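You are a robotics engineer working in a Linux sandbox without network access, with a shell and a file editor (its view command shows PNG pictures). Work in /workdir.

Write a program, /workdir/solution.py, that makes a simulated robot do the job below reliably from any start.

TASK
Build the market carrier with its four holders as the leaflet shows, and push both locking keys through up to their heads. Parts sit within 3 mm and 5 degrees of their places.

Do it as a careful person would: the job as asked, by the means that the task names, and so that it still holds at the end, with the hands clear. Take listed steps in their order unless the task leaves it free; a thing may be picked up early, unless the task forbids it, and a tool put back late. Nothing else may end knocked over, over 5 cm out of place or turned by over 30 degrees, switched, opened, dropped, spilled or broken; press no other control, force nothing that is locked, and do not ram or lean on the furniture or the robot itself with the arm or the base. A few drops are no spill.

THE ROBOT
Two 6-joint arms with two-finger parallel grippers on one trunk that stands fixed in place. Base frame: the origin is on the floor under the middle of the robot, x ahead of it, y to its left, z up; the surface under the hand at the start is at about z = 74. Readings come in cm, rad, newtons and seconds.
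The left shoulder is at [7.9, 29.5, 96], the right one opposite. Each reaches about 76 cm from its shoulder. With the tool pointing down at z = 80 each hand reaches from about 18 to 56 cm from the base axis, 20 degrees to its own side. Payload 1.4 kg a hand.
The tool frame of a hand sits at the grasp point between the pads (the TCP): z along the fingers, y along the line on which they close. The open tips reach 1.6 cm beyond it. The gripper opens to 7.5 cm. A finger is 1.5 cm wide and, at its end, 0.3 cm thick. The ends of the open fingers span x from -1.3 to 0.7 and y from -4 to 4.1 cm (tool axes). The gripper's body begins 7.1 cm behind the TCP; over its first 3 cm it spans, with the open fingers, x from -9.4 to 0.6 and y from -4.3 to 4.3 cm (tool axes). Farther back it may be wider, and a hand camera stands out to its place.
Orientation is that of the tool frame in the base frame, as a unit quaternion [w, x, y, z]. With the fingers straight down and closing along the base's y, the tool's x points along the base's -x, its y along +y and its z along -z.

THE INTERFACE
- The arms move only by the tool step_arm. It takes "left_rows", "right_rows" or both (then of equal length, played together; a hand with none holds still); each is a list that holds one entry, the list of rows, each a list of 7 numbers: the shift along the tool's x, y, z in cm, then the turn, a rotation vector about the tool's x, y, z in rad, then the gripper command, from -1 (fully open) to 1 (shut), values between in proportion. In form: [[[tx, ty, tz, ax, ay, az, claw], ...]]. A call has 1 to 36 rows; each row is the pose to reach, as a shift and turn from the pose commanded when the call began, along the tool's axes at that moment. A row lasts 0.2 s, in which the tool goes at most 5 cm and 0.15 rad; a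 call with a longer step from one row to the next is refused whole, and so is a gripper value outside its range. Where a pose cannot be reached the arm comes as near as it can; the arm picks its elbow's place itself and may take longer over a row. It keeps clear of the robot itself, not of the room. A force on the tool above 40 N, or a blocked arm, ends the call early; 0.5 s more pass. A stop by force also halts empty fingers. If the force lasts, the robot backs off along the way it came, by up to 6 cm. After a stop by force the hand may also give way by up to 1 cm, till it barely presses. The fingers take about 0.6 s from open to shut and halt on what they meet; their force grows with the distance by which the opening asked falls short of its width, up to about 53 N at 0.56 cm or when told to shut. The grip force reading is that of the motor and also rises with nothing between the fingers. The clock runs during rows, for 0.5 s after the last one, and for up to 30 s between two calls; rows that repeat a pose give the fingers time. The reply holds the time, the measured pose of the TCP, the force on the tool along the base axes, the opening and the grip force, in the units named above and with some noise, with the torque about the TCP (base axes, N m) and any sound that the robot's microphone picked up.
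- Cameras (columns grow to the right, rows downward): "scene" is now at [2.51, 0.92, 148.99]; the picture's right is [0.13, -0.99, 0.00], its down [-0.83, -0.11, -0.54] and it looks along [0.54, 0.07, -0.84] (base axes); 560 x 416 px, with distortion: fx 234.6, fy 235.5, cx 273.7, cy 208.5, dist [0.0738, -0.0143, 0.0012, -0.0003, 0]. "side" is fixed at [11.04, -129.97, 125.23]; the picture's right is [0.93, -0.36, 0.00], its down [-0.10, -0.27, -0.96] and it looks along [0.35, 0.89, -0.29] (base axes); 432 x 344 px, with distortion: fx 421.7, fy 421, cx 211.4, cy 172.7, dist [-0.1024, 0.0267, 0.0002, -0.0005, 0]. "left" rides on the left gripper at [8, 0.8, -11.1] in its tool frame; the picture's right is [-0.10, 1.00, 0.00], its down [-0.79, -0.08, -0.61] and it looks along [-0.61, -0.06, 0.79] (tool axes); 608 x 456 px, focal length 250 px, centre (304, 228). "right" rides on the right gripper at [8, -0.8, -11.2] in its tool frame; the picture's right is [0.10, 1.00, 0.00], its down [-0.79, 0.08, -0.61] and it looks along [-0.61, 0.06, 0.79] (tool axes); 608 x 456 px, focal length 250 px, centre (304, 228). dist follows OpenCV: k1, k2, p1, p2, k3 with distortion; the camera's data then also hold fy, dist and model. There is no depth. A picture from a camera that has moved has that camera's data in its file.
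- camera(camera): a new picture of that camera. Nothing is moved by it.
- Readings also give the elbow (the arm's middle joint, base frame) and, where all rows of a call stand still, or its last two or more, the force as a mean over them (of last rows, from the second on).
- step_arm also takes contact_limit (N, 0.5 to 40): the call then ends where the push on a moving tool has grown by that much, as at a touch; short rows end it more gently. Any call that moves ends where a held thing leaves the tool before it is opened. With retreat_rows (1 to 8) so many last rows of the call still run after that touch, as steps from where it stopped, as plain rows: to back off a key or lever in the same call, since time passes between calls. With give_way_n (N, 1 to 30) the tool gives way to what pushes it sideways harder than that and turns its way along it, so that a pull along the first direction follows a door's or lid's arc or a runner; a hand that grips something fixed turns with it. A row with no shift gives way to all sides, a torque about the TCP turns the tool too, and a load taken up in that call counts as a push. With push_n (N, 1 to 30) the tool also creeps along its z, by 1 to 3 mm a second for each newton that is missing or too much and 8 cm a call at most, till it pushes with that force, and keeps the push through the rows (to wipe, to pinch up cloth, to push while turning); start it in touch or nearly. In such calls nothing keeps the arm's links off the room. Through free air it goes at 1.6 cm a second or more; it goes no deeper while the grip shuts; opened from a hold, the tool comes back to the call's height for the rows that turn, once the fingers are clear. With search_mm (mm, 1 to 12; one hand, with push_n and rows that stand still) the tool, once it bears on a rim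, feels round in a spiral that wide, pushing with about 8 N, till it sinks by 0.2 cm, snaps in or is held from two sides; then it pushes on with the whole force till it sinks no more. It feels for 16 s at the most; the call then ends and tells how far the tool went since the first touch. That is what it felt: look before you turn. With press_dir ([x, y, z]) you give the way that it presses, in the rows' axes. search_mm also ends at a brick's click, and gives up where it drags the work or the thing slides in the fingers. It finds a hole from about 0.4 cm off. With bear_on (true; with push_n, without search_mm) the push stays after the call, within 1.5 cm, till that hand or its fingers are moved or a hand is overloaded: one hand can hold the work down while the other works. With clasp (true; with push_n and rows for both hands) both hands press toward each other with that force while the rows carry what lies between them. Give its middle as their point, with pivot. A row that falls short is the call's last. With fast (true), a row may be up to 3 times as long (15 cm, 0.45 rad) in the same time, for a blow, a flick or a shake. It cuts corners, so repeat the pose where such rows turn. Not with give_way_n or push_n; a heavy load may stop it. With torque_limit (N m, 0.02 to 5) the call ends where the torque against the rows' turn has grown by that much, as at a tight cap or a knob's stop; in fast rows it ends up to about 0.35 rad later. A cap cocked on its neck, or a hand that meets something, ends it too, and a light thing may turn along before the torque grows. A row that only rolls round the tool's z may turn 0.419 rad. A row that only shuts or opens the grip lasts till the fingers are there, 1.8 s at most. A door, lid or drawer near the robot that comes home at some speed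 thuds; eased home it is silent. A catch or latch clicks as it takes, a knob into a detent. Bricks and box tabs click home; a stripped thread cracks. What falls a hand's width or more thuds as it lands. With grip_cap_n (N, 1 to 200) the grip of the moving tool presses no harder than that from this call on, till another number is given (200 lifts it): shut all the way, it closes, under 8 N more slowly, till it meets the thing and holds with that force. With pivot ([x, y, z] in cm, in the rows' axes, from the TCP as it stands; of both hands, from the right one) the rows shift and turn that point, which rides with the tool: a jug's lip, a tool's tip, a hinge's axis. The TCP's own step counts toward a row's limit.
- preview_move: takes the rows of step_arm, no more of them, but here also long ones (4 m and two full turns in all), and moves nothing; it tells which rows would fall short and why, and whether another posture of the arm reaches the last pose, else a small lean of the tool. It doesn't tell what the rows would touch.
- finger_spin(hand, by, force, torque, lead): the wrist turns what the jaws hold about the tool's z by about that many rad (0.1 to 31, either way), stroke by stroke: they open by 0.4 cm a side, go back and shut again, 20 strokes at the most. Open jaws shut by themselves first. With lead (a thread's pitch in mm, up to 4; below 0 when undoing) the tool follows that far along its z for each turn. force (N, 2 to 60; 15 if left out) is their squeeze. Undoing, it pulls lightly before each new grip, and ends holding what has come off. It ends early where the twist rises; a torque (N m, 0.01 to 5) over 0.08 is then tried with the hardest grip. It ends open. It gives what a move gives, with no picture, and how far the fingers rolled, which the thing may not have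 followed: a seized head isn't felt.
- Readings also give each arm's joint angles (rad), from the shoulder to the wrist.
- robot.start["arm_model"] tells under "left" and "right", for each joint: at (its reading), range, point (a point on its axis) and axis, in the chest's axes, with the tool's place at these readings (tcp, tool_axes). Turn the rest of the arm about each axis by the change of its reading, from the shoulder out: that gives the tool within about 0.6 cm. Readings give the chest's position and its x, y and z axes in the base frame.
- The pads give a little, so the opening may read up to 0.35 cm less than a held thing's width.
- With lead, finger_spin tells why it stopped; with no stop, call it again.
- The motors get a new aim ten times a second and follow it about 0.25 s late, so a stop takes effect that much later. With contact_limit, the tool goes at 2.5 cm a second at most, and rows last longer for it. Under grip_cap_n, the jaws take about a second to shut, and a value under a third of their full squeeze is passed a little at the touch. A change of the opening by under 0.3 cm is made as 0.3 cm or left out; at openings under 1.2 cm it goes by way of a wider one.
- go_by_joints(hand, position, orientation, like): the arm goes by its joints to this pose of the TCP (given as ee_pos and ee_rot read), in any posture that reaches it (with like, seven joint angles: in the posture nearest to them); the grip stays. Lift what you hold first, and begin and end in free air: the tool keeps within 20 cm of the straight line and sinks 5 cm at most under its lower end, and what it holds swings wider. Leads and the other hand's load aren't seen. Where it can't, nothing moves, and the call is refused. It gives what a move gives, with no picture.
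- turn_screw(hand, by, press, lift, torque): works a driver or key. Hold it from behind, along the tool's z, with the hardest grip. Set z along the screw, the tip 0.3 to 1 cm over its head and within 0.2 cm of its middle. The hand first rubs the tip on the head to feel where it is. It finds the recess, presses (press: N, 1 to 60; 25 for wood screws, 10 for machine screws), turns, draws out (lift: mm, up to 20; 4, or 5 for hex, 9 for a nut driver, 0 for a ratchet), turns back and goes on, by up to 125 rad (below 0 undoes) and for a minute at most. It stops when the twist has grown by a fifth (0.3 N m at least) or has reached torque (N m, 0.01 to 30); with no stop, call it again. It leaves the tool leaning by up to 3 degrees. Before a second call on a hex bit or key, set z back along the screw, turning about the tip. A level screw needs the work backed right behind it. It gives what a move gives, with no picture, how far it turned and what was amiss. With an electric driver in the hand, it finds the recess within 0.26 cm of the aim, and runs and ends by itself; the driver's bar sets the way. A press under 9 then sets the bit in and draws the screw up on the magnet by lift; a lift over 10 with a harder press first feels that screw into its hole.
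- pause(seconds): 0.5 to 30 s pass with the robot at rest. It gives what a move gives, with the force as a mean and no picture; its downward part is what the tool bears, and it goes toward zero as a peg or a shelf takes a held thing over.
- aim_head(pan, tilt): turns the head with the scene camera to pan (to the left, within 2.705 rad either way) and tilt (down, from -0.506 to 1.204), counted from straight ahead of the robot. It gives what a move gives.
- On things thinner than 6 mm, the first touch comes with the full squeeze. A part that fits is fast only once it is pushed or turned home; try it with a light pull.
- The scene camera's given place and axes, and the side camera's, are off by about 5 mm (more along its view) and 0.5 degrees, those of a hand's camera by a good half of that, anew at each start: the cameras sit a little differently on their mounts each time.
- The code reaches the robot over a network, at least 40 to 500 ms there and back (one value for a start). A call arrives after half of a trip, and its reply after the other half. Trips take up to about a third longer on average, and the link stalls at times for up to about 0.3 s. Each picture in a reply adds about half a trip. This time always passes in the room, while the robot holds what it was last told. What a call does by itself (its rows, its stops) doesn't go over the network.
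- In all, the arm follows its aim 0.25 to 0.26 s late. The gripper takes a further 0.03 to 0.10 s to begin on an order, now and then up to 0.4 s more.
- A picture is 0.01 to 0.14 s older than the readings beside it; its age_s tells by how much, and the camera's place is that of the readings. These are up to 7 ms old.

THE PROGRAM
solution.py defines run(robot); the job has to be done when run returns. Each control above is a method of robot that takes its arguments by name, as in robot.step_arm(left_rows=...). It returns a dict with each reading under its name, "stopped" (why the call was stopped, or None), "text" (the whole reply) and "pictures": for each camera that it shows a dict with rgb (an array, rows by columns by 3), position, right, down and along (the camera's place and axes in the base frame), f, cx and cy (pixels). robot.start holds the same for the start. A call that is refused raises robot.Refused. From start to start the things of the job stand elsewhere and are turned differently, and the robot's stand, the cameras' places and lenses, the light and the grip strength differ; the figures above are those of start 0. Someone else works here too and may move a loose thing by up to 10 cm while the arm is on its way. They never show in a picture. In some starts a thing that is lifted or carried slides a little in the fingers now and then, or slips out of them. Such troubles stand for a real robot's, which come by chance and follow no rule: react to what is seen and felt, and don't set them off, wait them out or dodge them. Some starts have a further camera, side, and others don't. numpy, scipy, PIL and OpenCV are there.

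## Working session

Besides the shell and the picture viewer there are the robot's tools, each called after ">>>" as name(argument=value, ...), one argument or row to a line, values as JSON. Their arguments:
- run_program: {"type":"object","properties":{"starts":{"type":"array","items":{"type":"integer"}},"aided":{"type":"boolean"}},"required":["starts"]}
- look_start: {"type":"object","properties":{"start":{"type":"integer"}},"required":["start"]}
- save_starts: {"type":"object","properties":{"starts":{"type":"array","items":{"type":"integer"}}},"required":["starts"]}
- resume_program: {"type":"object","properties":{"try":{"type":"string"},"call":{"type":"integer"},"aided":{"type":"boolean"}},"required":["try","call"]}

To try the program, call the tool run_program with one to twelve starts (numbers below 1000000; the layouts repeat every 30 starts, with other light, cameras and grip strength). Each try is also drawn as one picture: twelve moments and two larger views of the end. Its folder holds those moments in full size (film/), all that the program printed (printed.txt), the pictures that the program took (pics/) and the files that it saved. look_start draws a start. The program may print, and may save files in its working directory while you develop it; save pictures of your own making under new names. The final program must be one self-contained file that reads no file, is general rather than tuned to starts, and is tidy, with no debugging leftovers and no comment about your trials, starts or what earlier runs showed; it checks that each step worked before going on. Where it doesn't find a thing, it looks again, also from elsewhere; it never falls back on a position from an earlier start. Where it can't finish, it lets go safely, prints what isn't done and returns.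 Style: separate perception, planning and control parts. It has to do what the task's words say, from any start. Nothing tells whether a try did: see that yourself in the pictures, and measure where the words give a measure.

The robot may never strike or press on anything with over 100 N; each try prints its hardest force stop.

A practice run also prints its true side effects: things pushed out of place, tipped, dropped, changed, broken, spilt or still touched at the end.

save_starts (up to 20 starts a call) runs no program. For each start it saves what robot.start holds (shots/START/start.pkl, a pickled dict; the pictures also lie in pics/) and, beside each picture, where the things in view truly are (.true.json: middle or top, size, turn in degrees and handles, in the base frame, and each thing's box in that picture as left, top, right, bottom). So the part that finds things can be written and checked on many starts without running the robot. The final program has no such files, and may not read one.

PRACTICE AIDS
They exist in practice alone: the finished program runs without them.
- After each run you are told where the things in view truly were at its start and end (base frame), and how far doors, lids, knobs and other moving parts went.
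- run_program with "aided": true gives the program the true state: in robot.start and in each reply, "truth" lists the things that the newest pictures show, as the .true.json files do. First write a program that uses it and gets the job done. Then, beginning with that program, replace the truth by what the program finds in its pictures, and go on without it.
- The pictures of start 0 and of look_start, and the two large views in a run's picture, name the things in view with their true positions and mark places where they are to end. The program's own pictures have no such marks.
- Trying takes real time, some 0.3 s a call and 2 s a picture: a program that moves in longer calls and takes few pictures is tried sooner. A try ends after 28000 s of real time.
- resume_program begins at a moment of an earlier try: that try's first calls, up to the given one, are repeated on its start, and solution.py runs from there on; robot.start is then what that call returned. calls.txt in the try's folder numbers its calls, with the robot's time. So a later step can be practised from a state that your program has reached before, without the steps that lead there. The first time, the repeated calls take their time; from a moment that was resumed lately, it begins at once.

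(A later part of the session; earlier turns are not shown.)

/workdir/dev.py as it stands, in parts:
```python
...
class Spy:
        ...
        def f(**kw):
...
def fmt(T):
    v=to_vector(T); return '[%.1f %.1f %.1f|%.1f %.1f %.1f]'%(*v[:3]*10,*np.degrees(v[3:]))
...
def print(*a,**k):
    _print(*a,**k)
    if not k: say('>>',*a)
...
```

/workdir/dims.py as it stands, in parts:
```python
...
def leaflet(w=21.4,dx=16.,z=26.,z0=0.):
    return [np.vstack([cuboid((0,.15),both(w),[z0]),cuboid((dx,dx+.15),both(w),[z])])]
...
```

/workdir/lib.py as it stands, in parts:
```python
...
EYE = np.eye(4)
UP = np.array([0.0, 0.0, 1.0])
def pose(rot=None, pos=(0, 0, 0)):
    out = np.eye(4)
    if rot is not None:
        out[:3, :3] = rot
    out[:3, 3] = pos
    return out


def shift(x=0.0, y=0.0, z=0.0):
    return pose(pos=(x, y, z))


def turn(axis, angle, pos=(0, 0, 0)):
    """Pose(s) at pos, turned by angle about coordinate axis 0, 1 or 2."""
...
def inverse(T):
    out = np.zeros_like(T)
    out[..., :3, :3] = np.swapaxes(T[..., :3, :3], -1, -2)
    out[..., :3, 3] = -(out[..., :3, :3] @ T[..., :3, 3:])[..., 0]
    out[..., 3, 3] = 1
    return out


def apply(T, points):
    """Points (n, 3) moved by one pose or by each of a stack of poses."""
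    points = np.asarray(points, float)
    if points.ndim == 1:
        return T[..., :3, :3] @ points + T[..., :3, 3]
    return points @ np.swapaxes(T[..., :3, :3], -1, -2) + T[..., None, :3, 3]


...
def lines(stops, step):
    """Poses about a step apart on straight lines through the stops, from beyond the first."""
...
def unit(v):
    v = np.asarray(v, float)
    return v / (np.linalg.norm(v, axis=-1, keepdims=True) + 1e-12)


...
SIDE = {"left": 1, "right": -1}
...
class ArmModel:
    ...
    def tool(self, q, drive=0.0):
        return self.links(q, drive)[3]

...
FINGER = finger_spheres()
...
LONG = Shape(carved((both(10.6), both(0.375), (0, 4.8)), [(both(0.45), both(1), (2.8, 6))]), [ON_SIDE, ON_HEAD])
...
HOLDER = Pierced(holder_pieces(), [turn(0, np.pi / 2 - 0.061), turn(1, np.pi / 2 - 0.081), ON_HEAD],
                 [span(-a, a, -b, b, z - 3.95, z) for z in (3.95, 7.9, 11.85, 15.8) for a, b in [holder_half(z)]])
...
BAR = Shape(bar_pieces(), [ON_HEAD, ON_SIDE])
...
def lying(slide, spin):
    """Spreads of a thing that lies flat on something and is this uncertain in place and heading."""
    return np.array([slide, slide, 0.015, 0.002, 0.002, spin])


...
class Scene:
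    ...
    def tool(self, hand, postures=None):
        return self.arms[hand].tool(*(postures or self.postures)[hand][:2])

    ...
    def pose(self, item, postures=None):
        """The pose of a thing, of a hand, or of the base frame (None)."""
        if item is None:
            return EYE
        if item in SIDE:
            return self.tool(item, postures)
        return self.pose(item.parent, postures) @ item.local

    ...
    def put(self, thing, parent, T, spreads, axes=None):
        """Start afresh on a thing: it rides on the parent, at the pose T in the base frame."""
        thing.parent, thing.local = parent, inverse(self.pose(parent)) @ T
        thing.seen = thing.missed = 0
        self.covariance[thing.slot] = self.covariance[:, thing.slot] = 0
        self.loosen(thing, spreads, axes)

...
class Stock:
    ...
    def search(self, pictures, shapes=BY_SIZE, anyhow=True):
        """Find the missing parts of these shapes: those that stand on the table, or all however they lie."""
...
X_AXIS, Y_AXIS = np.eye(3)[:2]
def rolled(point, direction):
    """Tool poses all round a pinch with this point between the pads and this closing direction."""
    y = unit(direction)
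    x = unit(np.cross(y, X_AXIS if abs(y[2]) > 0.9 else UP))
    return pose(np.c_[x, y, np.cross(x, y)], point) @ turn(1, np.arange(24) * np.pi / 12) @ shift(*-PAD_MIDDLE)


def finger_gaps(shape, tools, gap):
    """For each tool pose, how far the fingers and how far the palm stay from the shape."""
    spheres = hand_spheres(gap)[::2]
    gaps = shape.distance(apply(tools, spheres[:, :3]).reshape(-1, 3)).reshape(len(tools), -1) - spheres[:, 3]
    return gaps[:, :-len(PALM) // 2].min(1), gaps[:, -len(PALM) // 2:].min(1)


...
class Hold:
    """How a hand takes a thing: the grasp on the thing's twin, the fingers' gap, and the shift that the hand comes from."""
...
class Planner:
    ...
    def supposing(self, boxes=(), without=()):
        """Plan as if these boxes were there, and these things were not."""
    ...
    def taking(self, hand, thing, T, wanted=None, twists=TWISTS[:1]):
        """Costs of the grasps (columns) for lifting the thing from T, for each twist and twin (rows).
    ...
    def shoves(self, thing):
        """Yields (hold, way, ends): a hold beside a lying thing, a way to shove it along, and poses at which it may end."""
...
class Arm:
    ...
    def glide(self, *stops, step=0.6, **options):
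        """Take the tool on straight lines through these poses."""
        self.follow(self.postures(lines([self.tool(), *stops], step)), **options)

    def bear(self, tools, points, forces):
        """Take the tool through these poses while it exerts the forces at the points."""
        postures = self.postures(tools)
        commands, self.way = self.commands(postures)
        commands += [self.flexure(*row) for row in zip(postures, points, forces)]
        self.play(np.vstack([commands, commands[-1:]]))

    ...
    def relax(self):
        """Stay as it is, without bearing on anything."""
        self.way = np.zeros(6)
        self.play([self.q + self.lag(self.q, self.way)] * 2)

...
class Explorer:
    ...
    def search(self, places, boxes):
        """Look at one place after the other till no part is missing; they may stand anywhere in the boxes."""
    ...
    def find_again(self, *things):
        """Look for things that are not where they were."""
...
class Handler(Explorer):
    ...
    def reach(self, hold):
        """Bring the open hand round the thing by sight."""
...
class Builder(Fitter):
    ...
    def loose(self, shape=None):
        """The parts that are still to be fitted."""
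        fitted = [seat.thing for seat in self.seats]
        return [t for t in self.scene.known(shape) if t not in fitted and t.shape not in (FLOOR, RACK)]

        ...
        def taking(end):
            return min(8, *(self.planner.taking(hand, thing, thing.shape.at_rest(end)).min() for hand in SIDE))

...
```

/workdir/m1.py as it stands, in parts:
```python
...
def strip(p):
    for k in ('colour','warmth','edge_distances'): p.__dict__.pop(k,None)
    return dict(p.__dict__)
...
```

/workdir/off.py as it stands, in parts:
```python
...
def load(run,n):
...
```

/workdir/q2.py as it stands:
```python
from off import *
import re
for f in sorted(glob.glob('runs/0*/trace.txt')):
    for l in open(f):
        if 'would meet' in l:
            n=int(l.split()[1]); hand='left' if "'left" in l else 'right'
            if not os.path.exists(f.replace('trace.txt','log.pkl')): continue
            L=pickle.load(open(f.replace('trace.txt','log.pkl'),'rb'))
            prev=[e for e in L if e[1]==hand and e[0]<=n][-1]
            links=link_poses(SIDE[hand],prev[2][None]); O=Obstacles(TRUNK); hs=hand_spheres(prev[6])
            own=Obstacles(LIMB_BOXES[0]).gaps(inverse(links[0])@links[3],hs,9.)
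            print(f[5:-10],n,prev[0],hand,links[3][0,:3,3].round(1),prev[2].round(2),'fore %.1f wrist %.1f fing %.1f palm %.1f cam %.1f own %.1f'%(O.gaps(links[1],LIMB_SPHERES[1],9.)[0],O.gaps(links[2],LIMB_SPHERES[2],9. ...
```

View /workdir/v/a.jpg

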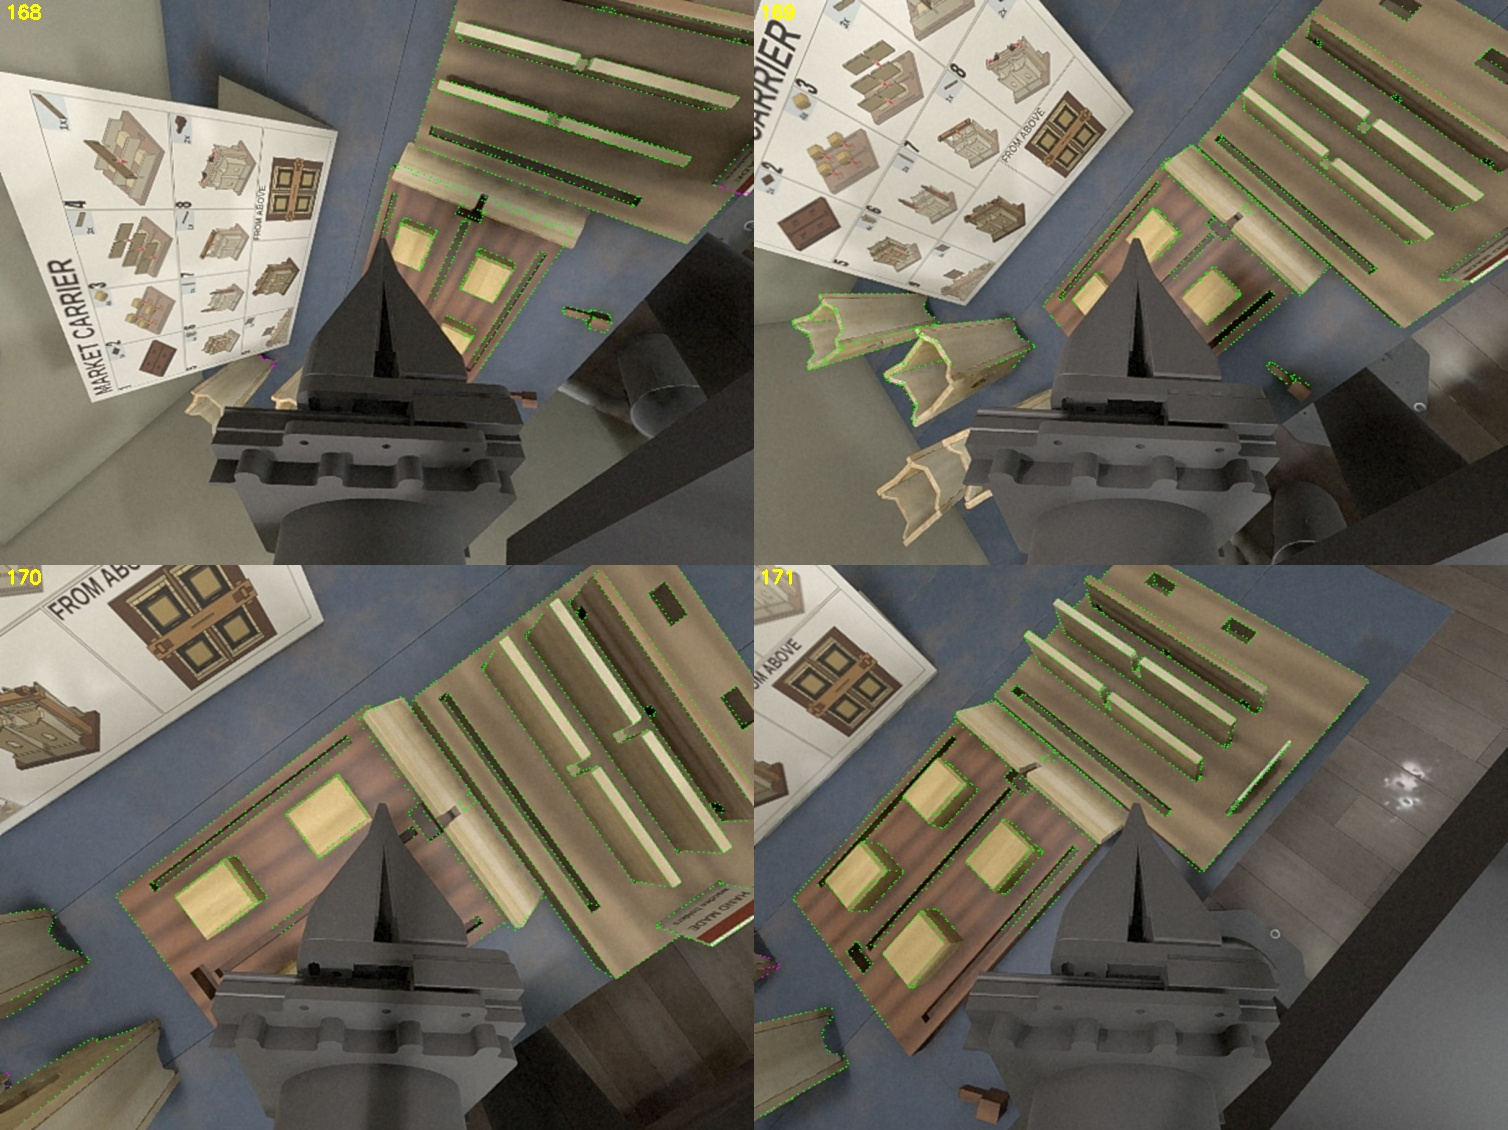

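```bash
cd /workdir && cat > q4.py <<'E'
from off import *
x=load(sys.argv[1],int(sys.argv[2])); SH=globals()[sys.argv[3]]
th=[t for t in x.loose(SH) if t.parent is not x.stock.rack][0]; T=x.scene.pose(th); P=x.planner
print('table',x.stock.table,'leaflet',x.stock.leaflet[:3,3])
for h,way,ends in P.shoves(th):
    with P.supposing([],x.loose()):
        a=[min(P.taking(hand,th,f(e)).min() for hand in SIDE) for e in ends[:1] for f in (SH.at_rest,lambda e:e)]
    print(h.hand,h.tool(T)[:3,3].round(1),way.round(1),np.round(a,1))
E
python3 q4.py 029_start1 422 LONG; cat src/g0_survey.py; grep -n CARRIER_BULK src/e1b_seats.py
```

```text
table [59.18  6.7 ] leaflet [66.69  9.34 73.96]
left [ 33.5 -11.3  76.1] [4.5 0.  0. ] [inf inf]
left [ 33.5 -11.3  76.1] [7.5 0.  0. ] [ 1. inf]
left [ 33.4 -11.5  75.9] [4.5 0.  0. ] [inf inf]
left [ 33.4 -11.5  75.9] [7.5 0.  0. ] [ 1. inf]
left [ 42.1 -12.1  77.6] [4.2 1.5 0. ] [inf inf]
left [ 36.1 -11.8  77.6] [4.2 1.5 0. ] [inf inf]
left [ 36.1 -11.8  77.6] [7.  2.6 0. ] [ 1. inf]
left [ 42.2 -12.4  77.6] [4.2 1.5 0. ] [inf inf]
right [ 42.5 -12.4  77.6] [4.2 1.5 0. ] [inf inf]
right [ 36.7 -12.3  77.7] [4.2 1.5 0. ] [inf inf]
right [ 36.7 -12.3  77.7] [7.  2.6 0. ] [ 1. inf]
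right [ 41.7 -12.7  77.6] [4.2 1.5 0. ] [inf inf]
right [ 42.2 -12.6  77.5] [4.2 1.5 0. ] [inf inf]
# ======================================================================================
# The job: moving about and getting to know the table
# ======================================================================================

class Explorer:
    """Moves the arms through free air and looks at things."""

    def __init__(self, robot):
        self.rig = Rig(robot)
        self.scene, self.arms = self.rig.scene, self.rig.arms
        self.planner = Planner(self.scene, self.rig.lenses)
        self.stock = Stock(self.scene)
        self.floor = self.stock.floor
        self.excused = []

    def go(self, hand, q, short=0.0):
        """Take the arm on a clear path to these motor angles, or till so short of them."""
        arm = self.arms[hand]
        space = self.planner.space(hand, max(arm.gap, arm.opening))
        for margin in (2.2, 1.2, 0.6) if space.gaps(q, with_load=False)[0] > -0.5 else ():
            path = find_path(space, arm.q, q, self.planner.rng, margin)
            if path is not None:
                arm.follow(timed(space, path, short))
                return arm.keep_aim()
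        self.planner.shunned[hand].append(arm.model.tool(q))
        raise Trouble(f"no clear path for the {hand} arm")

    def park(self, hand):
        if travel(self.arms[hand].q, PARKED) > 5:
            self.go(hand, PARKED)

    def park_both(self):
        """Either arm may stand in the other's way."""
        with contextlib.suppress(Trouble):
            self.park("left")
        self.park("right")
        self.park("left")

    def look(self, camera):
        picture = self.rig.photo(camera)
        self.scene.observe(picture)
        return picture

    def look_from(self, hand, target, side, distance, around=10.0):
        """A picture of the target from about that side, or None where the camera can't get there."""
        for scatter in (0.15, 0.4):
            for q in self.planner.viewpoints(hand, np.asarray(target, float), side, distance, scatter, around=around)[:2]:
                with contextlib.suppress(Trouble):
                    self.go(hand, q)
                    return self.look(hand)
        return None

    def find_floor(self):
        for hand, arm in self.arms.items():
            arm.follow(np.linspace(arm.q, arm.q - (0, 0.4, 0, 0, 0, 0), 9)[1:])
            arm.opening = 0
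        self.park_both()
        for pan, tilt in ((0, 0.95), (0.15, 0.85), (-0.15, 1.05)):
            self.rig.note(self.rig.robot.aim_head(pan=pan, tilt=tilt))
            picture = self.rig.photo("scene")
            if self.stock.find_floor(picture):
                return picture
        raise Trouble("the carrier floor is nowhere to be seen")

    def tour(self):
        """Pictures from high above: of the floor from several sides, then of the table's ends."""
        middle, pictures = self.scene.pose(self.floor)[:3, 3], []
        for hand, side in SIDE.items():
            for offset, way, distance in [((0, 0), (-0.2, 0.3), 42), ((-5, 0), (-0.7, 0), 42), ((-10, 8), (0.2, 0.3), 40),
                                          ((-12, 32), (0.3, -0.3), 42), ((2, 36), (-0.6, -0.4), 44),
                                          ((12, 38), (-0.3, -0.1), 40), ((-4, 42), (-0.1, -0.4), 42), ((-16, 38), (0, 0), 40)]:
                target = middle + (offset[0], side * offset[1], 0)
                pictures.append(self.look_from(hand, target, (way[0], side * way[1], 1), distance, 14))
            self.park(hand)
        return [picture for picture in pictures if picture is not None]

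    def survey(self):
        pictures = [self.find_floor(), *self.tour()]
        self.scene.review(pictures)
        self.stock.find_furniture(pictures)
        self.stock.take(pictures)
        self.planner.room = surroundings(self.stock.table) + [(self.stock.leaflet @ T, half) for T, half in LEAFLET.boxes]
        self.planner.unexplored = []
        for thing in self.scene.known():
            if thing.parent is None and thing.local[2, 2] < 0.99:
                self.confirm(thing)

    def views(self, target, distance):
        """Pictures of a place from several sides, by a free hand if one is near enough."""
        hand = "left" if target[1] > 0 else "right"
        if self.scene.held(hand) is not None and abs(target[1]) < 22:
            hand = OTHER[hand]
        self.park(OTHER[hand])
        pictures = [self.look_from(hand, target, side, distance)
                    for side in ((-0.1, 0, 1), (0.15, 0.45, 1), (-0.55, 0, 1), (0.15, -0.45, 1))]
        return [picture for picture in pictures if picture is not None]

    def confirm(self, thing):
        """Whether new pictures bear out where a thing seems to have been found; if not, it is missing again."""
        pictures = self.views(apply(self.scene.pose(thing), thing.shape.middle), 30)
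        shares = [p.fits[thing].share if thing in p.fits else 0.3 for p in pictures if thing in (*p.fits, *p.misses)]
        if sum(shares) <= 0.6 * len(shares):
            self.stock.reject(thing)
        return thing.known

    def search(self, places, boxes):
        """Look at one place after the other till no part is missing; they may stand anywhere in the boxes."""
        overview, self.stock.rejected = self.look("scene"), []
        with self.planner.supposing(boxes):
            for place in places:
                missing = self.stock.missing()
                pictures = [overview, *self.views(place, 34)] if missing else []
                for _ in range(3 if missing else 0):
                    self.stock.search(pictures)
                    missing = [t for t in missing if t.known and t.parent is None and not self.confirm(t)]
                    if not missing:
                        break

    def search_table(self, near=None):
        """Search all of the table for what is missing, first near this place or near things of its kind."""
        missing = self.stock.missing()
        if missing:
            if near is None:
                near = np.mean([self.scene.pose(t)[:3, 3] for t in self.scene.known(missing[0].shape) or [self.floor]], 0)
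            places = [np.r_[self.stock.table + (x, y), TABLE_TOP] for y in (42, 21, 0, -21, -42) for x in (-24, -6, 12)]
            self.search(sorted(places, key=lambda place: np.linalg.norm(place - near)),
                        [span(14, 110, -70, 70, 60, TABLE_TOP + max(t.shape.high[2] for t in missing))])
        if self.stock.missing():
            raise Trouble(f"a {self.stock.missing()[0].name} can't be found")

    def find_base(self, base):
        """Look for the floor or the rack, which take along what is on them. Returns a picture of it."""
        hand = next(hand for hand in SIDE if self.scene.held(hand) is None)
        for camera in ("scene", *SIDE):
            self.scene.loosen(base, lying(4.0, 0.2))
            if base in self.look(camera).fits:
                break
        self.park_both()
        self.scene.loosen(base, lying(0.5, 0.03))
        picture = self.look_from(hand, self.scene.pose(base)[:3, 3], (-0.4, 0, 1), 38) or self.look("scene")
        if base not in picture.fits:
            base.missed = 1
            raise Trouble(f"the {base.name} can't be found")
        return picture

    def find_again(self, *things):
        """Look for things that are not where they were."""
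        lost = []
        for thing in things:
            thing.missed = 0
            if thing.shape in (FLOOR, RACK):
                self.find_base(thing)
            elif thing.parent is not self.stock.rack or thing in self.find_base(thing.parent).misses:
                lost.append(thing)
        places = [apply(self.scene.pose(thing), thing.shape.middle) for thing in lost]
        boxes = [span(x - 15, x + 15, y - 15, y + 15, 60, z + thing.shape.middle[2]) for thing, (x, y, z) in zip(lost, places)]
        for thing in lost:
            thing.local = None
        if lost:
            self.search(places, boxes)
            self.search_table(places[0])

    def heed(self, *pictures):
        """Find the things on the table that these pictures miss. Returns whether the arms had to look for any."""
        lost = {t: self.scene.pose(t) for t in self.scene.known() if t.parent is None and t not in self.excused
                and any(t in p.misses for p in pictures) and not any(t in p.fits for p in pictures)}
        self.find_again(*lost)
        self.excused += [t for t, T in lost.items() if mismatch(t.shape, self.scene.pose(t), T) < 0.7]
        return bool(lost)
104:CARRIER_BULK = [span(-10.5, 10.5, -9.1, 9.1, 0, 17.6), span(-14.3, 14.3, -2.3, 2.3, 0, 23.3), *FLOOR.boxes]
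```

```bash
cd /workdir && python3 - <<'E'
import glob,re
for f in sorted(glob.glob('runs/0[12]*/trace.txt')):
    k=0; out=[]; name=''
    for l in open(f):
        if l.startswith('REACH') and 'floor' not in l and 'w0.0' not in l: k+=1; name=l.split('[')[0].split()[-1]
        if 'left the tool' in l and l.strip().startswith('!'): out.append('%d:%s r%s'%(k,name,re.search(r'row (\d+)',l).group(1)))
    if k>8: print(f[5:-10],k,out)
E
```

```text
023_start12 22 []
023_start9 10 []
024_start14 26 []
024_start20 9 ['5:block r7']
024_start26 22 []
024_start3 29 []
024_start9 23 []
025_start0 28 []
025_start13 24 []
025_start15 24 []
025_start16 9 ['8:divider r7']
025_start2 13 []
025_start20 26 ['12:holder r5']
025_start4 13 []
025_start5 26 []
025_start6 25 []
025_start7 12 ['11:divider r6']
026_start16 13 ['13:holder r11']
026_start25 19 []
026_start4 23 []
026_start8 10 []
027_start16 24 ['7:divider r5']
027_start20 29 ['11:divider r12']
027_start25 31 []
027_start7 26 []
027_start8 22 []
028_start17 26 []
028_start19 24 []
028_start21 22 []
028_start22 26 []
028_start23 25 ['2:block r7']
028_start24 24 []
028_start28 24 []
028_start29 17 ['17:holder r7']
028_start40 26 []
028_start41 25 ['11:divider r6']
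029_start1 11 ['7:block r1', '11:divider r6']
029_start2 29 []
029_start20 24 ['1:bar r12']
029_start29 18 ['18:holder r8']
```

```bash
cd /workdir && cat src/c0_shape.py src/d3_stock.py; cat rs.py; cat edit.py; grep -n "^def " src/a_geometry.py src/d1_scene.py src/d2_finder.py | cut -c1-120
```

```text
# ======================================================================================
# The parts' shapes
# ======================================================================================

def both(half, middle=0.0):
    return middle - half, middle + half


def cuboid(x, y, z):
    return np.array(list(itertools.product(x, y, z)), float)


def frustum(low_half, low, high_half, high):
    return np.vstack([cuboid(both(low_half[0]), both(low_half[1]), [low]),
                      cuboid(both(high_half[0]), both(high_half[1]), [high])])


def carved(bounds, holes):
    """Cuboids that together make up a cuboid less the holes; all are given by their bounds."""
    pieces = [np.array(bounds, float)]
    for hole in np.array(holes, float):
        whole, pieces = pieces, []
        for piece in whole:
            if np.any(piece[:, 0] >= hole[:, 1]) or np.any(piece[:, 1] <= hole[:, 0]):
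                pieces.append(piece)
                continue
            for axis, end in itertools.product((2, 1, 0), (0, 1)):
                if piece[axis, 0] < hole[axis, end] < piece[axis, 1]:
                    pieces.append(piece.copy())
                    pieces[-1][axis, 1 - end] = piece[axis, end] = hole[axis, end]
    return [cuboid(*piece) for piece in pieces]


def faces(corners):
    """Planes (normal, offset) of the corners' convex hull, with the normals pointing out."""
    planes = ConvexHull(corners).equations
    same = np.abs(planes[:, None] - planes).max(2) < 1e-4
    return planes[same.argmax(1) == np.arange(len(planes))]


class Solid:
    """A body made of convex pieces, each given by its corners."""

    def __init__(self, pieces):
        self.pieces = pieces
        planes = [faces(corners) for corners in pieces]
        most = max(len(p) for p in planes)
        self.planes = np.array([np.resize(p, (most, 4)) for p in planes], np.float32)
        self.bounds = np.array([(corners.min(0), corners.max(0)) for corners in pieces])
        self.corners = np.vstack(pieces)
        self.low, self.high = self.corners.min(0), self.corners.max(0)
        self.middle = (self.low + self.high) / 2
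        self.radius = np.linalg.norm(self.high - self.middle)

    def heights(self, points):
        return np.moveaxis(self.planes[..., :3] @ points.T.astype(np.float32), -1, 0) + self.planes[..., 3]

    def distance(self, points):
        """About how far the points lie outside; negative inside."""
        beyond = np.maximum(self.bounds[:, 0] - points[:, None], points[:, None] - self.bounds[:, 1])
        from_bounds = np.linalg.norm(np.maximum(beyond, 0), axis=2) + np.minimum(beyond.max(2), 0)
        return np.maximum(self.heights(points).max(2), from_bounds).min(1)

    def entry(self, eye, points, margin=-0.01):
        """The share of each way from the eye to a point at which it enters the grown body, or inf."""
        rays = points - eye
        along = np.clip(rays @ (self.middle - eye) / (rays * rays).sum(1), 0, 1)
        near = np.linalg.norm(eye + along[:, None] * rays - self.middle, axis=1) < self.radius + 2 * abs(margin)
        out = np.full(len(points), np.inf)
        if near.any():
            first, last = self.heights(eye[None]) - margin, self.heights(points[near]) - margin
            rise = last - first
            crossing = -first / np.where(rise == 0, 1e-9, rise)
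            enter = np.maximum(np.where(rise < 0, crossing, 0).max(2), 0)
            leave = np.minimum(np.where(rise >= 0, crossing, 1).min(2), 1)
            out[near] = np.where(enter < leave, enter, np.inf).min(1)
        return out

    def creases(self, step):
        """Points along the body's edges, and the edges' directions there."""
        points, directions = [], []
        for corners in self.pieces:
            planes = faces(corners)
            on = np.abs(corners @ planes[:, :3].T + planes[:, 3]) < 1e-3
            for i, j in itertools.combinations(range(len(corners)), 2):
                length = np.linalg.norm(corners[j] - corners[i])
                if (on[i] & on[j]).sum() >= 2 and length > 0.25:
                    count = int(length / step) + 1
                    t = 0.5 + (np.arange(count) + 0.5 - count / 2) / count * (length - 0.15) / length
                    points.append(corners[i] + t[:, None] * (corners[j] - corners[i]))
                    directions.append(np.tile((corners[j] - corners[i]) / length, (count, 1)))
        points, directions = np.vstack(points), np.vstack(directions)
        across = unit(np.cross(directions, (0.31, 0.53, 0.79)))
        filled = np.mean([self.distance(points + 0.02 * (np.cos(a) * across + np.sin(a) * np.cross(directions, across))) < 0
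                          for a in np.arange(36) * np.pi / 18], 0)
        keep = (np.abs(filled - 0.5) > 0.06) & (filled < 0.92)
        return points[keep], directions[keep]
# ======================================================================================
# Perception: taking stock of the kit
# ======================================================================================

LOOSE_KIT = [("holder", HOLDER, 4), ("upright", UPRIGHT, 2), ("handle bar", BAR, 1),
             ("seat block", BLOCK, 4), ("locking key", KEY, 2)]
NAMES = {LONG: "long divider", CROSS: "cross divider", CARD: "stall card", RACK: "rack", FLOOR: "carrier floor",
         **{shape: name for name, shape, _ in LOOSE_KIT}}
BY_SIZE = RACK, HOLDER, UPRIGHT, BAR, LONG, CROSS, BLOCK, CARD, KEY


class Stock:
    """The kit's parts in the scene, and the table and the leaflet as far as they are known."""

    def __init__(self, scene):
        self.scene = scene
        self.floor, self.rack = (scene.add(NAMES[shape], shape) for shape in (FLOOR, RACK))
        self.racked = [scene.add(NAMES[shape], shape) for shape, _ in RACK_LOAD]
        for name, shape, count in LOOSE_KIT:
            for _ in range(count):
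                scene.add(name, shape)
        self.table = self.leaflet = None
        self.rejected = []

    def missing(self, shape=None):
        return [t for t in self.scene.things if not t.known and shape in (None, t.shape)]

    def reject(self, thing):
        """The thing is not where it seemed to be found."""
        self.rejected.append((thing.shape, self.scene.pose(thing)))
        thing.local = None

    def finder(self, pictures):
        middle = self.table if self.table is not None else self.scene.pose(self.floor)[:2, 3] + (8, -1)
        return Finder(self.scene, pictures, np.c_[middle - TABLE_HALF, middle + TABLE_HALF], self.rejected)

    def find_floor(self, picture):
        for T in Finder(self.scene, [picture], ((15, 90), (-45, 45))).find(FLOOR):
            self.scene.put(self.floor, None, FLOOR.at_rest(T), lying(1.0, 0.03))
            self.scene.observe(picture)
            break
        return self.floor.known

    def find_furniture(self, pictures):
        """The table lies about the floor, and the leaflet stands behind it."""
        finder, (x, y) = self.finder(pictures), self.scene.pose(self.floor)[:2, 3]
        self.table = finder.fit(TABLE, shift(x + 8, y - 1, TABLE_TOP), np.array([2, 2, 0.1, 0.002, 0.002, 0.005]))[0][:2, 3]
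        self.leaflet = finder.fit(LEAFLET, shift(x + 16.5, y, TABLE_TOP), np.array([2, 5, 0.3, 0.005, 0.02, 0.12]))[0]
        self.scene.furniture = [(LEAFLET, self.leaflet, 0.3)]

    def find_rack(self, finder):
        for T in finder.find(FULL_RACK):
            T = RACK.at_rest(T)
            self.scene.put(self.rack, None, T, lying(0.3, 0.02))
            for thing, (_, place) in zip(self.racked, RACK_LOAD):
                self.scene.put(thing, self.rack, T @ place, IN_RACK, T @ place)
            for thing in (self.rack, *self.racked):
                finder.admit(thing)
            break

    def find_loose(self, finder, shape, anyhow):
        wanted = self.missing(shape)
        for thing, T in zip(wanted, finder.find(shape, anyhow) if wanted else ()):
            if anyhow and not shape.is_resting(T):
                self.scene.put(thing, None, T, 0.2 * shape.wobble, T @ shift(*shape.middle))
            else:
                self.scene.put(thing, None, shape.at_rest(T), lying(0.3, 0.3 / shape.radius))
            finder.admit(thing)

    def search(self, pictures, shapes=BY_SIZE, anyhow=True):
        """Find the missing parts of these shapes: those that stand on the table, or all however they lie."""
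        shapes = [shape for shape in shapes if self.missing(shape)]
        finder = self.finder(pictures) if shapes else None
        for shape in shapes:
            if shape is RACK:
                self.find_rack(finder)
            elif self.rack.known or shape not in dict(RACK_LOAD):
                self.find_loose(finder, shape, anyhow)

    def take(self, pictures):
        """Find all parts, the large ones first: they bring the pictures into line for the small ones."""
        self.search(pictures, BY_SIZE[:4], anyhow=False)
        self.scene.review(pictures)
        for shapes, anyhow in itertools.product((BY_SIZE[:4], BY_SIZE[4:]), (False, True)):
            self.search(pictures, shapes, anyhow)
        self.scene.review(pictures)
# python3 rs.py RUNDIR CALL [main.py]: a solution that goes on from a snapshot
import sys,base64,zlib,glob,cat
d=glob.glob('/workdir/runs/%s*'%sys.argv[1])[0]; blob=base64.b64encode(zlib.compress(open('%s/s%04d.pkl'%(d,int(sys.argv[2])),'rb').read())).decode()
main=open(sys.argv[3]).read() if len(sys.argv)>3 else '''
def main(x):
    for k in range(len(x.seats)): x.persist(x.fill_all,x.seats[:k+1])
    x.persist(x.finish)
'''
open('/workdir/lib.py','w').write(cat.source())
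open('/workdir/solution.py','w').write(cat.source()+'\n\n'+open('/workdir/dev.py').read()+main+'''
BLOB=%r
def run(robot):
    x=restore(robot,pickle.loads(zlib.decompress(base64.b64decode(BLOB))))
    try: main(x)
    except Trouble as e: print('GAVE UP',e)
    finally: pickle.dump(LOG,open('log.pkl','wb'))
    x.stand_clear()
'''%blob)
print(d)
def sub(p,*pairs):
    p='/workdir/src/'+p if not p.startswith('/') else p; s=open(p).read()
    for a,b in pairs:
        assert a in s,(p,a)
        s=s.replace(a,b)
    open(p,'w').write(s)
def between(p,a,b,new):
    p='/workdir/src/'+p if not p.startswith('/') else p; s=open(p).read(); i=s.index(a); j=s.index(b,i) if b else len(s)
    open(p,'w').write(s[:i]+new+s[j:])
src/a_geometry.py:26:def pose(rot=None, pos=(0, 0, 0)):
src/a_geometry.py:34:def shift(x=0.0, y=0.0, z=0.0):
src/a_geometry.py:38:def turn(axis, angle, pos=(0, 0, 0)):
src/a_geometry.py:51:def inverse(T):
src/a_geometry.py:59:def apply(T, points):
src/a_geometry.py:67:def from_vector(v):
src/a_geometry.py:75:def to_vector(T):
src/a_geometry.py:79:def separation(A, B):
src/a_geometry.py:85:def blend(A, B, t):
src/a_geometry.py:89:def lines(stops, step):
src/a_geometry.py:99:def adjoint(T):
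src/a_geometry.py:107:def unit(v):
src/a_geometry.py:112:def heading(T):
src/a_geometry.py:116:def wrap(angle, period=2 * np.pi):
src/d1_scene.py:5:def lying(slide, spin):
src/d2_finder.py:97:def distance_field(shape):
src/d2_finder.py:105:def surface_near(shape, points):
src/d2_finder.py:113:def draped(shape, heap, rng, count=3000):
src/d2_finder.py:134:def template(shape):
src/d2_finder.py:280:def distinct(shape, poses, apart, count):
src/d2_finder.py:288:def mismatch(shape, poses, T):
```

```bash
cd /workdir && cp -r src bak/src_029 && cat > m5.py <<'E'
def press_drag(x,hand,th,local,way,force,tilt=0.3,roll=0.):
    arm=x.arms[hand]; T=x.scene.pose(th); p=apply(T,local)
    hd=np.arctan2(p[1]-30*SIDE[hand],p[0]-6)
    tool=turn(2,hd,p)@turn(1,np.pi-tilt)@turn(2,roll)
    S=apply(tool,FINGER[:,:3]); k=(S[:,2]-FINGER[:,3]).argmin(); tool=shift(*(p-S[k]+(0,0,FINGER[k,3]+.3)))@tool
    h=Hold(th,hand,EYE,inverse(T)@tool,0,0,0,shift(z=3))
    x.reach(h); s=shift(z=-.3)@arm.tool(); before=apply(x.scene.pose(th),th.shape.middle)
    tools=np.vstack([[s]*3,lines([s,shift(*way)@s],.4)]); n=np.arange(len(tools))
    F=np.outer(np.minimum(n/3,1),-UP*force)+np.outer(n>3,unit(way)*.4*force)
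    arm.bear(tools,apply(tools,(0,0,1.6)),F); print('end off',(arm.tool()-tools[-1])[:3,3].round(2),'F',arm.force)
    arm.relax(); arm.glide(shift(z=3)@arm.tool()); x.scene.put(th,None,shift(*way)@x.scene.pose(th),lying(1,.1)); x.find_again(th)
    print(th.name,'asked',way,'moved',(apply(x.scene.pose(th),th.shape.middle)-before).round(1),'turned',fmt(x.scene.pose(th)@inverse(T)).split('|')[1])
def main(x):
    d=[t for t in x.loose(LONG) if t.parent is None][0]
    press_drag(x,'left',x.loose(BAR)[0],(4,0,1.6),np.array([0,-6.,0]),4)
    press_drag(x,'right',d,(1.5,-.375,2.4),np.array([-11.,0,0]),4)
E
python3 rs.py 029_start1 422 m5.py
```

```text
/workdir/runs/029_start1
```

>>> resume_program(
  try="029_start1",
  call=422,
  aided=true,
)

```text
start 1: the program ran to its end; ended at 870 s after 14 calls; force stops 0; side effects: none; picture: runs/030_start1/film.png
truly, at the start (base frame, cm): carrier floor middle [51.7, 4.8, 74.9], turned -90.0 degrees; long divider middle [43.1, -15.4, 77.4], turned 0.0 degrees; long divider middle [43.1, -19.6, 77.4], turned 0.0 degrees; long divider middle [43.1, -23.8, 77.4], turned 0.0 degrees; cross divider middle [43.1, -28.0, 77.0], turned 0.0 degrees; carrier upright middle [61.2, -38.5, 85.3], turned -14.0 degrees; locking key middle [28.4, 15.2, 74.9], turned 33.0 degrees; carrier upright middle [53.8, -41.2, 85.3], turned 158.0 degrees; locking key middle [28.7, -1.5, 74.9], turned 10.0 degrees; handle bar middle [35.0, 7.1, 74.8], turned -88.0 degrees; stall card middle [28.3, -21.7, 77.9], turned -90.0 degrees; market holder middle [47.9, 41.3, 81.9], turned -2.0 degrees; seat block middle [38.4, 44.3, 75.6], turned 19.0 degrees; market holder middle [44.5, 26.4, 81.9], turned -18.0 degrees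; seat block middle [36.4, 52.9, 75.6], turned 40.0 degrees; market holder middle [57.5, 27.6, 81.9], turned -1.0 degrees
truly, at the end (base frame, cm): carrier floor middle [46.4, 3.3, 74.9], turned -90.0 degrees; long divider middle [45.7, -11.3, 75.6], turned 0.0 degrees; long divider middle [43.1, -19.6, 77.4], turned 0.0 degrees; long divider middle [43.1, -23.8, 77.4], turned 0.0 degrees; cross divider middle [43.1, -28.0, 77.0], turned 0.0 degrees; carrier upright middle [61.2, -38.5, 85.3], turned -14.0 degrees; locking key middle [28.4, 15.2, 74.9], turned 33.0 degrees; carrier upright middle [53.8, -41.2, 85.3], turned 158.0 degrees; locking key middle [28.7, -1.5, 74.9], turned 10.0 degrees; handle bar middle [28.1, 45.0, 74.8], turned 91.0 degrees; stall card middle [28.3, -21.7, 77.9], turned -90.0 degrees; seat block middle [41.4, 8.9, 76.4], turned -90.0 degrees; market holder middle [47.9, 41.3, 81.9], turned -2.0 degrees; seat block middle [51.4, 8.9, 76.4], turned -90.0 degrees; market holder middle [44.5, 26.4, 81.9], turned -18.0 degrees; seat block middle [41.4, -2.3, 76.4], turned -90.0 degrees
GAVE UP the left arm fell short
```

```bash
cd /workdir && cut -c1-220 runs/030_start1/trace.txt; sed -i "s/(4,0,1.6),np.array(\[0,-6.,0\]),4)/(-2,0,1.6),np.array([3,-6.,0]),4,tilt=-.1)/" m5.py; python3 rs.py 029_start1 422 m5.py
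```

```text
REACH #424 t0 handle bar [27.4 49.  77.6] left c0.00 w0.0 [ 4.2 -0.5  2.9] z [ 0.2  0.2 -1. ]
    o1s 66/79 fl 89/112 #425
    o2l 87/108 fl - #427
    o3s 45/49 fl 89/112 #428
    o4l 170/207 fl - #430
    o5s 44/49 fl 89/112 #431
    at [0.7 0.2 0.1|0.1 0.3 -0.1]
    ! 434 None {'left hand out of reach, approached as far as the arm can': "row 3 (row 3: the arm would meet the robot's body; short by 0.5 cm and 0.017 rad)"}
>> GAVE UP the left arm fell short
  AIM #436 left [ 35.  30. 116.]
/workdir/runs/029_start1
```

```bash
cd /workdir && python3 q2.py | tail -1 | cut -c1-150
```

```text
030_start1 434 433 left [27.7 48.9 77. ] [-0.72  0.33  2.38  0.15  1.57 -0.  ] fore 9.0 wrist 9.0 fing 9.0 palm 9.0 cam 0.1 own 9.0  the robot's body;
```

>>> resume_program(
  try="029_start1",
  call=422,
  aided=true,
)

```text
start 1: the program ran to its end; ended at 1015 s after 63 calls; force stops 0; side effects: none; picture: runs/031_start1/film.png
truly, at the start (base frame, cm): carrier floor middle [51.7, 4.8, 74.9], turned -90.0 degrees; long divider middle [43.1, -15.4, 77.4], turned 0.0 degrees; long divider middle [43.1, -19.6, 77.4], turned 0.0 degrees; long divider middle [43.1, -23.8, 77.4], turned 0.0 degrees; cross divider middle [43.1, -28.0, 77.0], turned 0.0 degrees; carrier upright middle [61.2, -38.5, 85.3], turned -14.0 degrees; locking key middle [28.4, 15.2, 74.9], turned 33.0 degrees; carrier upright middle [53.8, -41.2, 85.3], turned 158.0 degrees; locking key middle [28.7, -1.5, 74.9], turned 10.0 degrees; handle bar middle [35.0, 7.1, 74.8], turned -88.0 degrees; stall card middle [28.3, -21.7, 77.9], turned -90.0 degrees; market holder middle [47.9, 41.3, 81.9], turned -2.0 degrees; seat block middle [38.4, 44.3, 75.6], turned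 19.0 degrees; market holder middle [44.5, 26.4, 81.9], turned -18.0 degrees; seat block middle [36.4, 52.9, 75.6], turned 40.0 degrees; market holder middle [57.5, 27.6, 81.9], turned -1.0 degrees
truly, at the end (base frame, cm): carrier floor middle [46.4, 3.3, 74.9], turned -90.0 degrees; long divider middle [41.4, -11.3, 75.6], turned 0.0 degrees; long divider middle [43.1, -19.6, 77.4], turned 0.0 degrees; long divider middle [43.1, -23.8, 77.4], turned 0.0 degrees; cross divider middle [43.1, -28.0, 77.0], turned 0.0 degrees; carrier upright middle [61.2, -38.5, 85.3], turned -14.0 degrees; locking key middle [28.4, 15.2, 74.9], turned 33.0 degrees; carrier upright middle [53.8, -41.2, 85.3], turned 158.0 degrees; locking key middle [28.7, -1.5, 74.9], turned 10.0 degrees; handle bar middle [29.2, 42.5, 74.8], turned 91.0 degrees; stall card middle [28.2, -21.7, 77.9], turned -90.0 degrees; seat block middle [41.4, 8.9, 76.4], turned -90.0 degrees; market holder middle [47.9, 41.3, 81.9], turned -2.0 degrees; seat block middle [51.4, 8.9, 76.4], turned -90.0 degrees; market holder middle [44.5, 26.4, 81.9], turned -18.0 degrees; seat block middle [41.4, -2.3, 76.4], turned -90.0 degrees
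end off [-0.09  0.05  0.03] F [-3.7  1.2  4.5]
handle bar asked [ 3. -6.  0.] moved [ 1.3 -2.4 -0. ] turned -1.4 0.4 -179.3]
end off [-0.84 -0.95 -0.65] F [ 4.6  0.7 -0.6]
long divider asked [-11.   0.   0.] moved [-4.4 -0.1  0.1] turned -0.0 -94.1 153.2]
```

```bash
cd /workdir && cat > q5.py <<'E'
from off import *
for y in (3.2,3.6):
  for z in (7.9,8.2,8.5,8.8,9.1):
    tools=rolled((2.6,y,z),X_AXIS); k=np.flatnonzero(tools[:,1,2]<-.4); k=k[np.argsort(tools[k,2,2])]
    print(y,z,'dirz',tools[k,2,2].round(1),'shut',finger_gaps(HOLDER,tools[k],3.15)[0].round(1),'open',finger_gaps(HOLDER,tools[k],4.65)[0].round(1))
print(tools[k,2,0])
E
python3 q5.py
```

```text
3.2 7.9 dirz [-0.9 -0.7 -0.5 -0.3  0.   0.3  0.5  0.7  0.9] shut [-1.2 -0.5 -0.2 -0.2 -0.2 -0.1 -0.1 -0.2 -0.3] open [-1.2 -0.2  0.1  0.4  0.5  0.5  0.4  0.3  0.2]
3.2 8.2 dirz [-0.9 -0.7 -0.5 -0.3  0.   0.3  0.5  0.7  0.9] shut [-1.2 -0.6 -0.2 -0.1 -0.1 -0.1 -0.1 -0.1 -0.1] open [-1.2 -0.3 -0.   0.3  0.5  0.6  0.5  0.5  0.2]
3.2 8.5 dirz [-0.9 -0.7 -0.5 -0.3  0.   0.3  0.5  0.7  0.9] shut [-1.2 -0.6 -0.4 -0.3 -0.1 -0.1 -0.1 -0.1 -0.1] open [-1.2 -0.5 -0.   0.1  0.2  0.4  0.6  0.5  0.1]
3.2 8.8 dirz [-0.9 -0.7 -0.5 -0.3  0.   0.3  0.5  0.7  0.9] shut [-1.2 -0.6 -0.6 -0.3 -0.2 -0.1 -0.1 -0.1 -0.1] open [-1.2 -0.6 -0.3 -0.2  0.1  0.4  0.5  0.4  0.2]
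3.2 9.1 dirz [-0.9 -0.7 -0.5 -0.3  0.   0.3  0.5  0.7  0.9] shut [-1.2 -0.6 -0.7 -0.4 -0.4 -0.3 -0.2 -0.2 -0.2] open [-1.2 -0.6 -0.6 -0.3  0.   0.1  0.2  0.3  0.2]
3.6 7.9 dirz [-0.9 -0.7 -0.5 -0.3  0.   0.3  0.5  0.7  0.9] shut [-1.4 -0.5 -0.1 -0.2 -0.2 -0.1 -0.1 -0.1 -0. ] open [-1.4 -0.1  0.4  0.5  0.5  0.5  0.4  0.3  0.3]
3.6 8.2 dirz [-0.9 -0.7 -0.5 -0.3  0.   0.3  0.5  0.7  0.9] shut [-1.4 -0.6 -0.2 -0.1 -0.1 -0.1 -0.1 -0.1 -0.1] open [-1.4 -0.1  0.3  0.3  0.5  0.6  0.5  0.5  0.4]
3.6 8.5 dirz [-0.9 -0.7 -0.5 -0.3  0.   0.3  0.5  0.7  0.9] shut [-1.1 -0.6 -0.3 -0.1 -0.1 -0.1 -0.1 -0.1 -0.1] open [-1.1 -0.1 -0.   0.1  0.5  0.6  0.6  0.6  0.5]
3.6 8.8 dirz [-0.9 -0.7 -0.5 -0.3  0.   0.3  0.5  0.7  0.9] shut [-0.8 -0.6 -0.3 -0.2 -0.1 -0.1 -0.1 -0.1 -0.1] open [-0.8 -0.3 -0.3  0.1  0.3  0.4  0.5  0.5  0.5]
3.6 9.1 dirz [-0.9 -0.7 -0.5 -0.3  0.   0.3  0.5  0.7  0.9] shut [-0.8 -0.7 -0.4 -0.3 -0.2 -0.3 -0.2 -0.2 -0.2] open [-0.8 -0.6 -0.3 -0.   0.   0.2  0.2  0.3  0.3]
[-0.5  -0.71 -0.87 -0.97 -1.   -0.97 -0.87 -0.71 -0.5 ]
```

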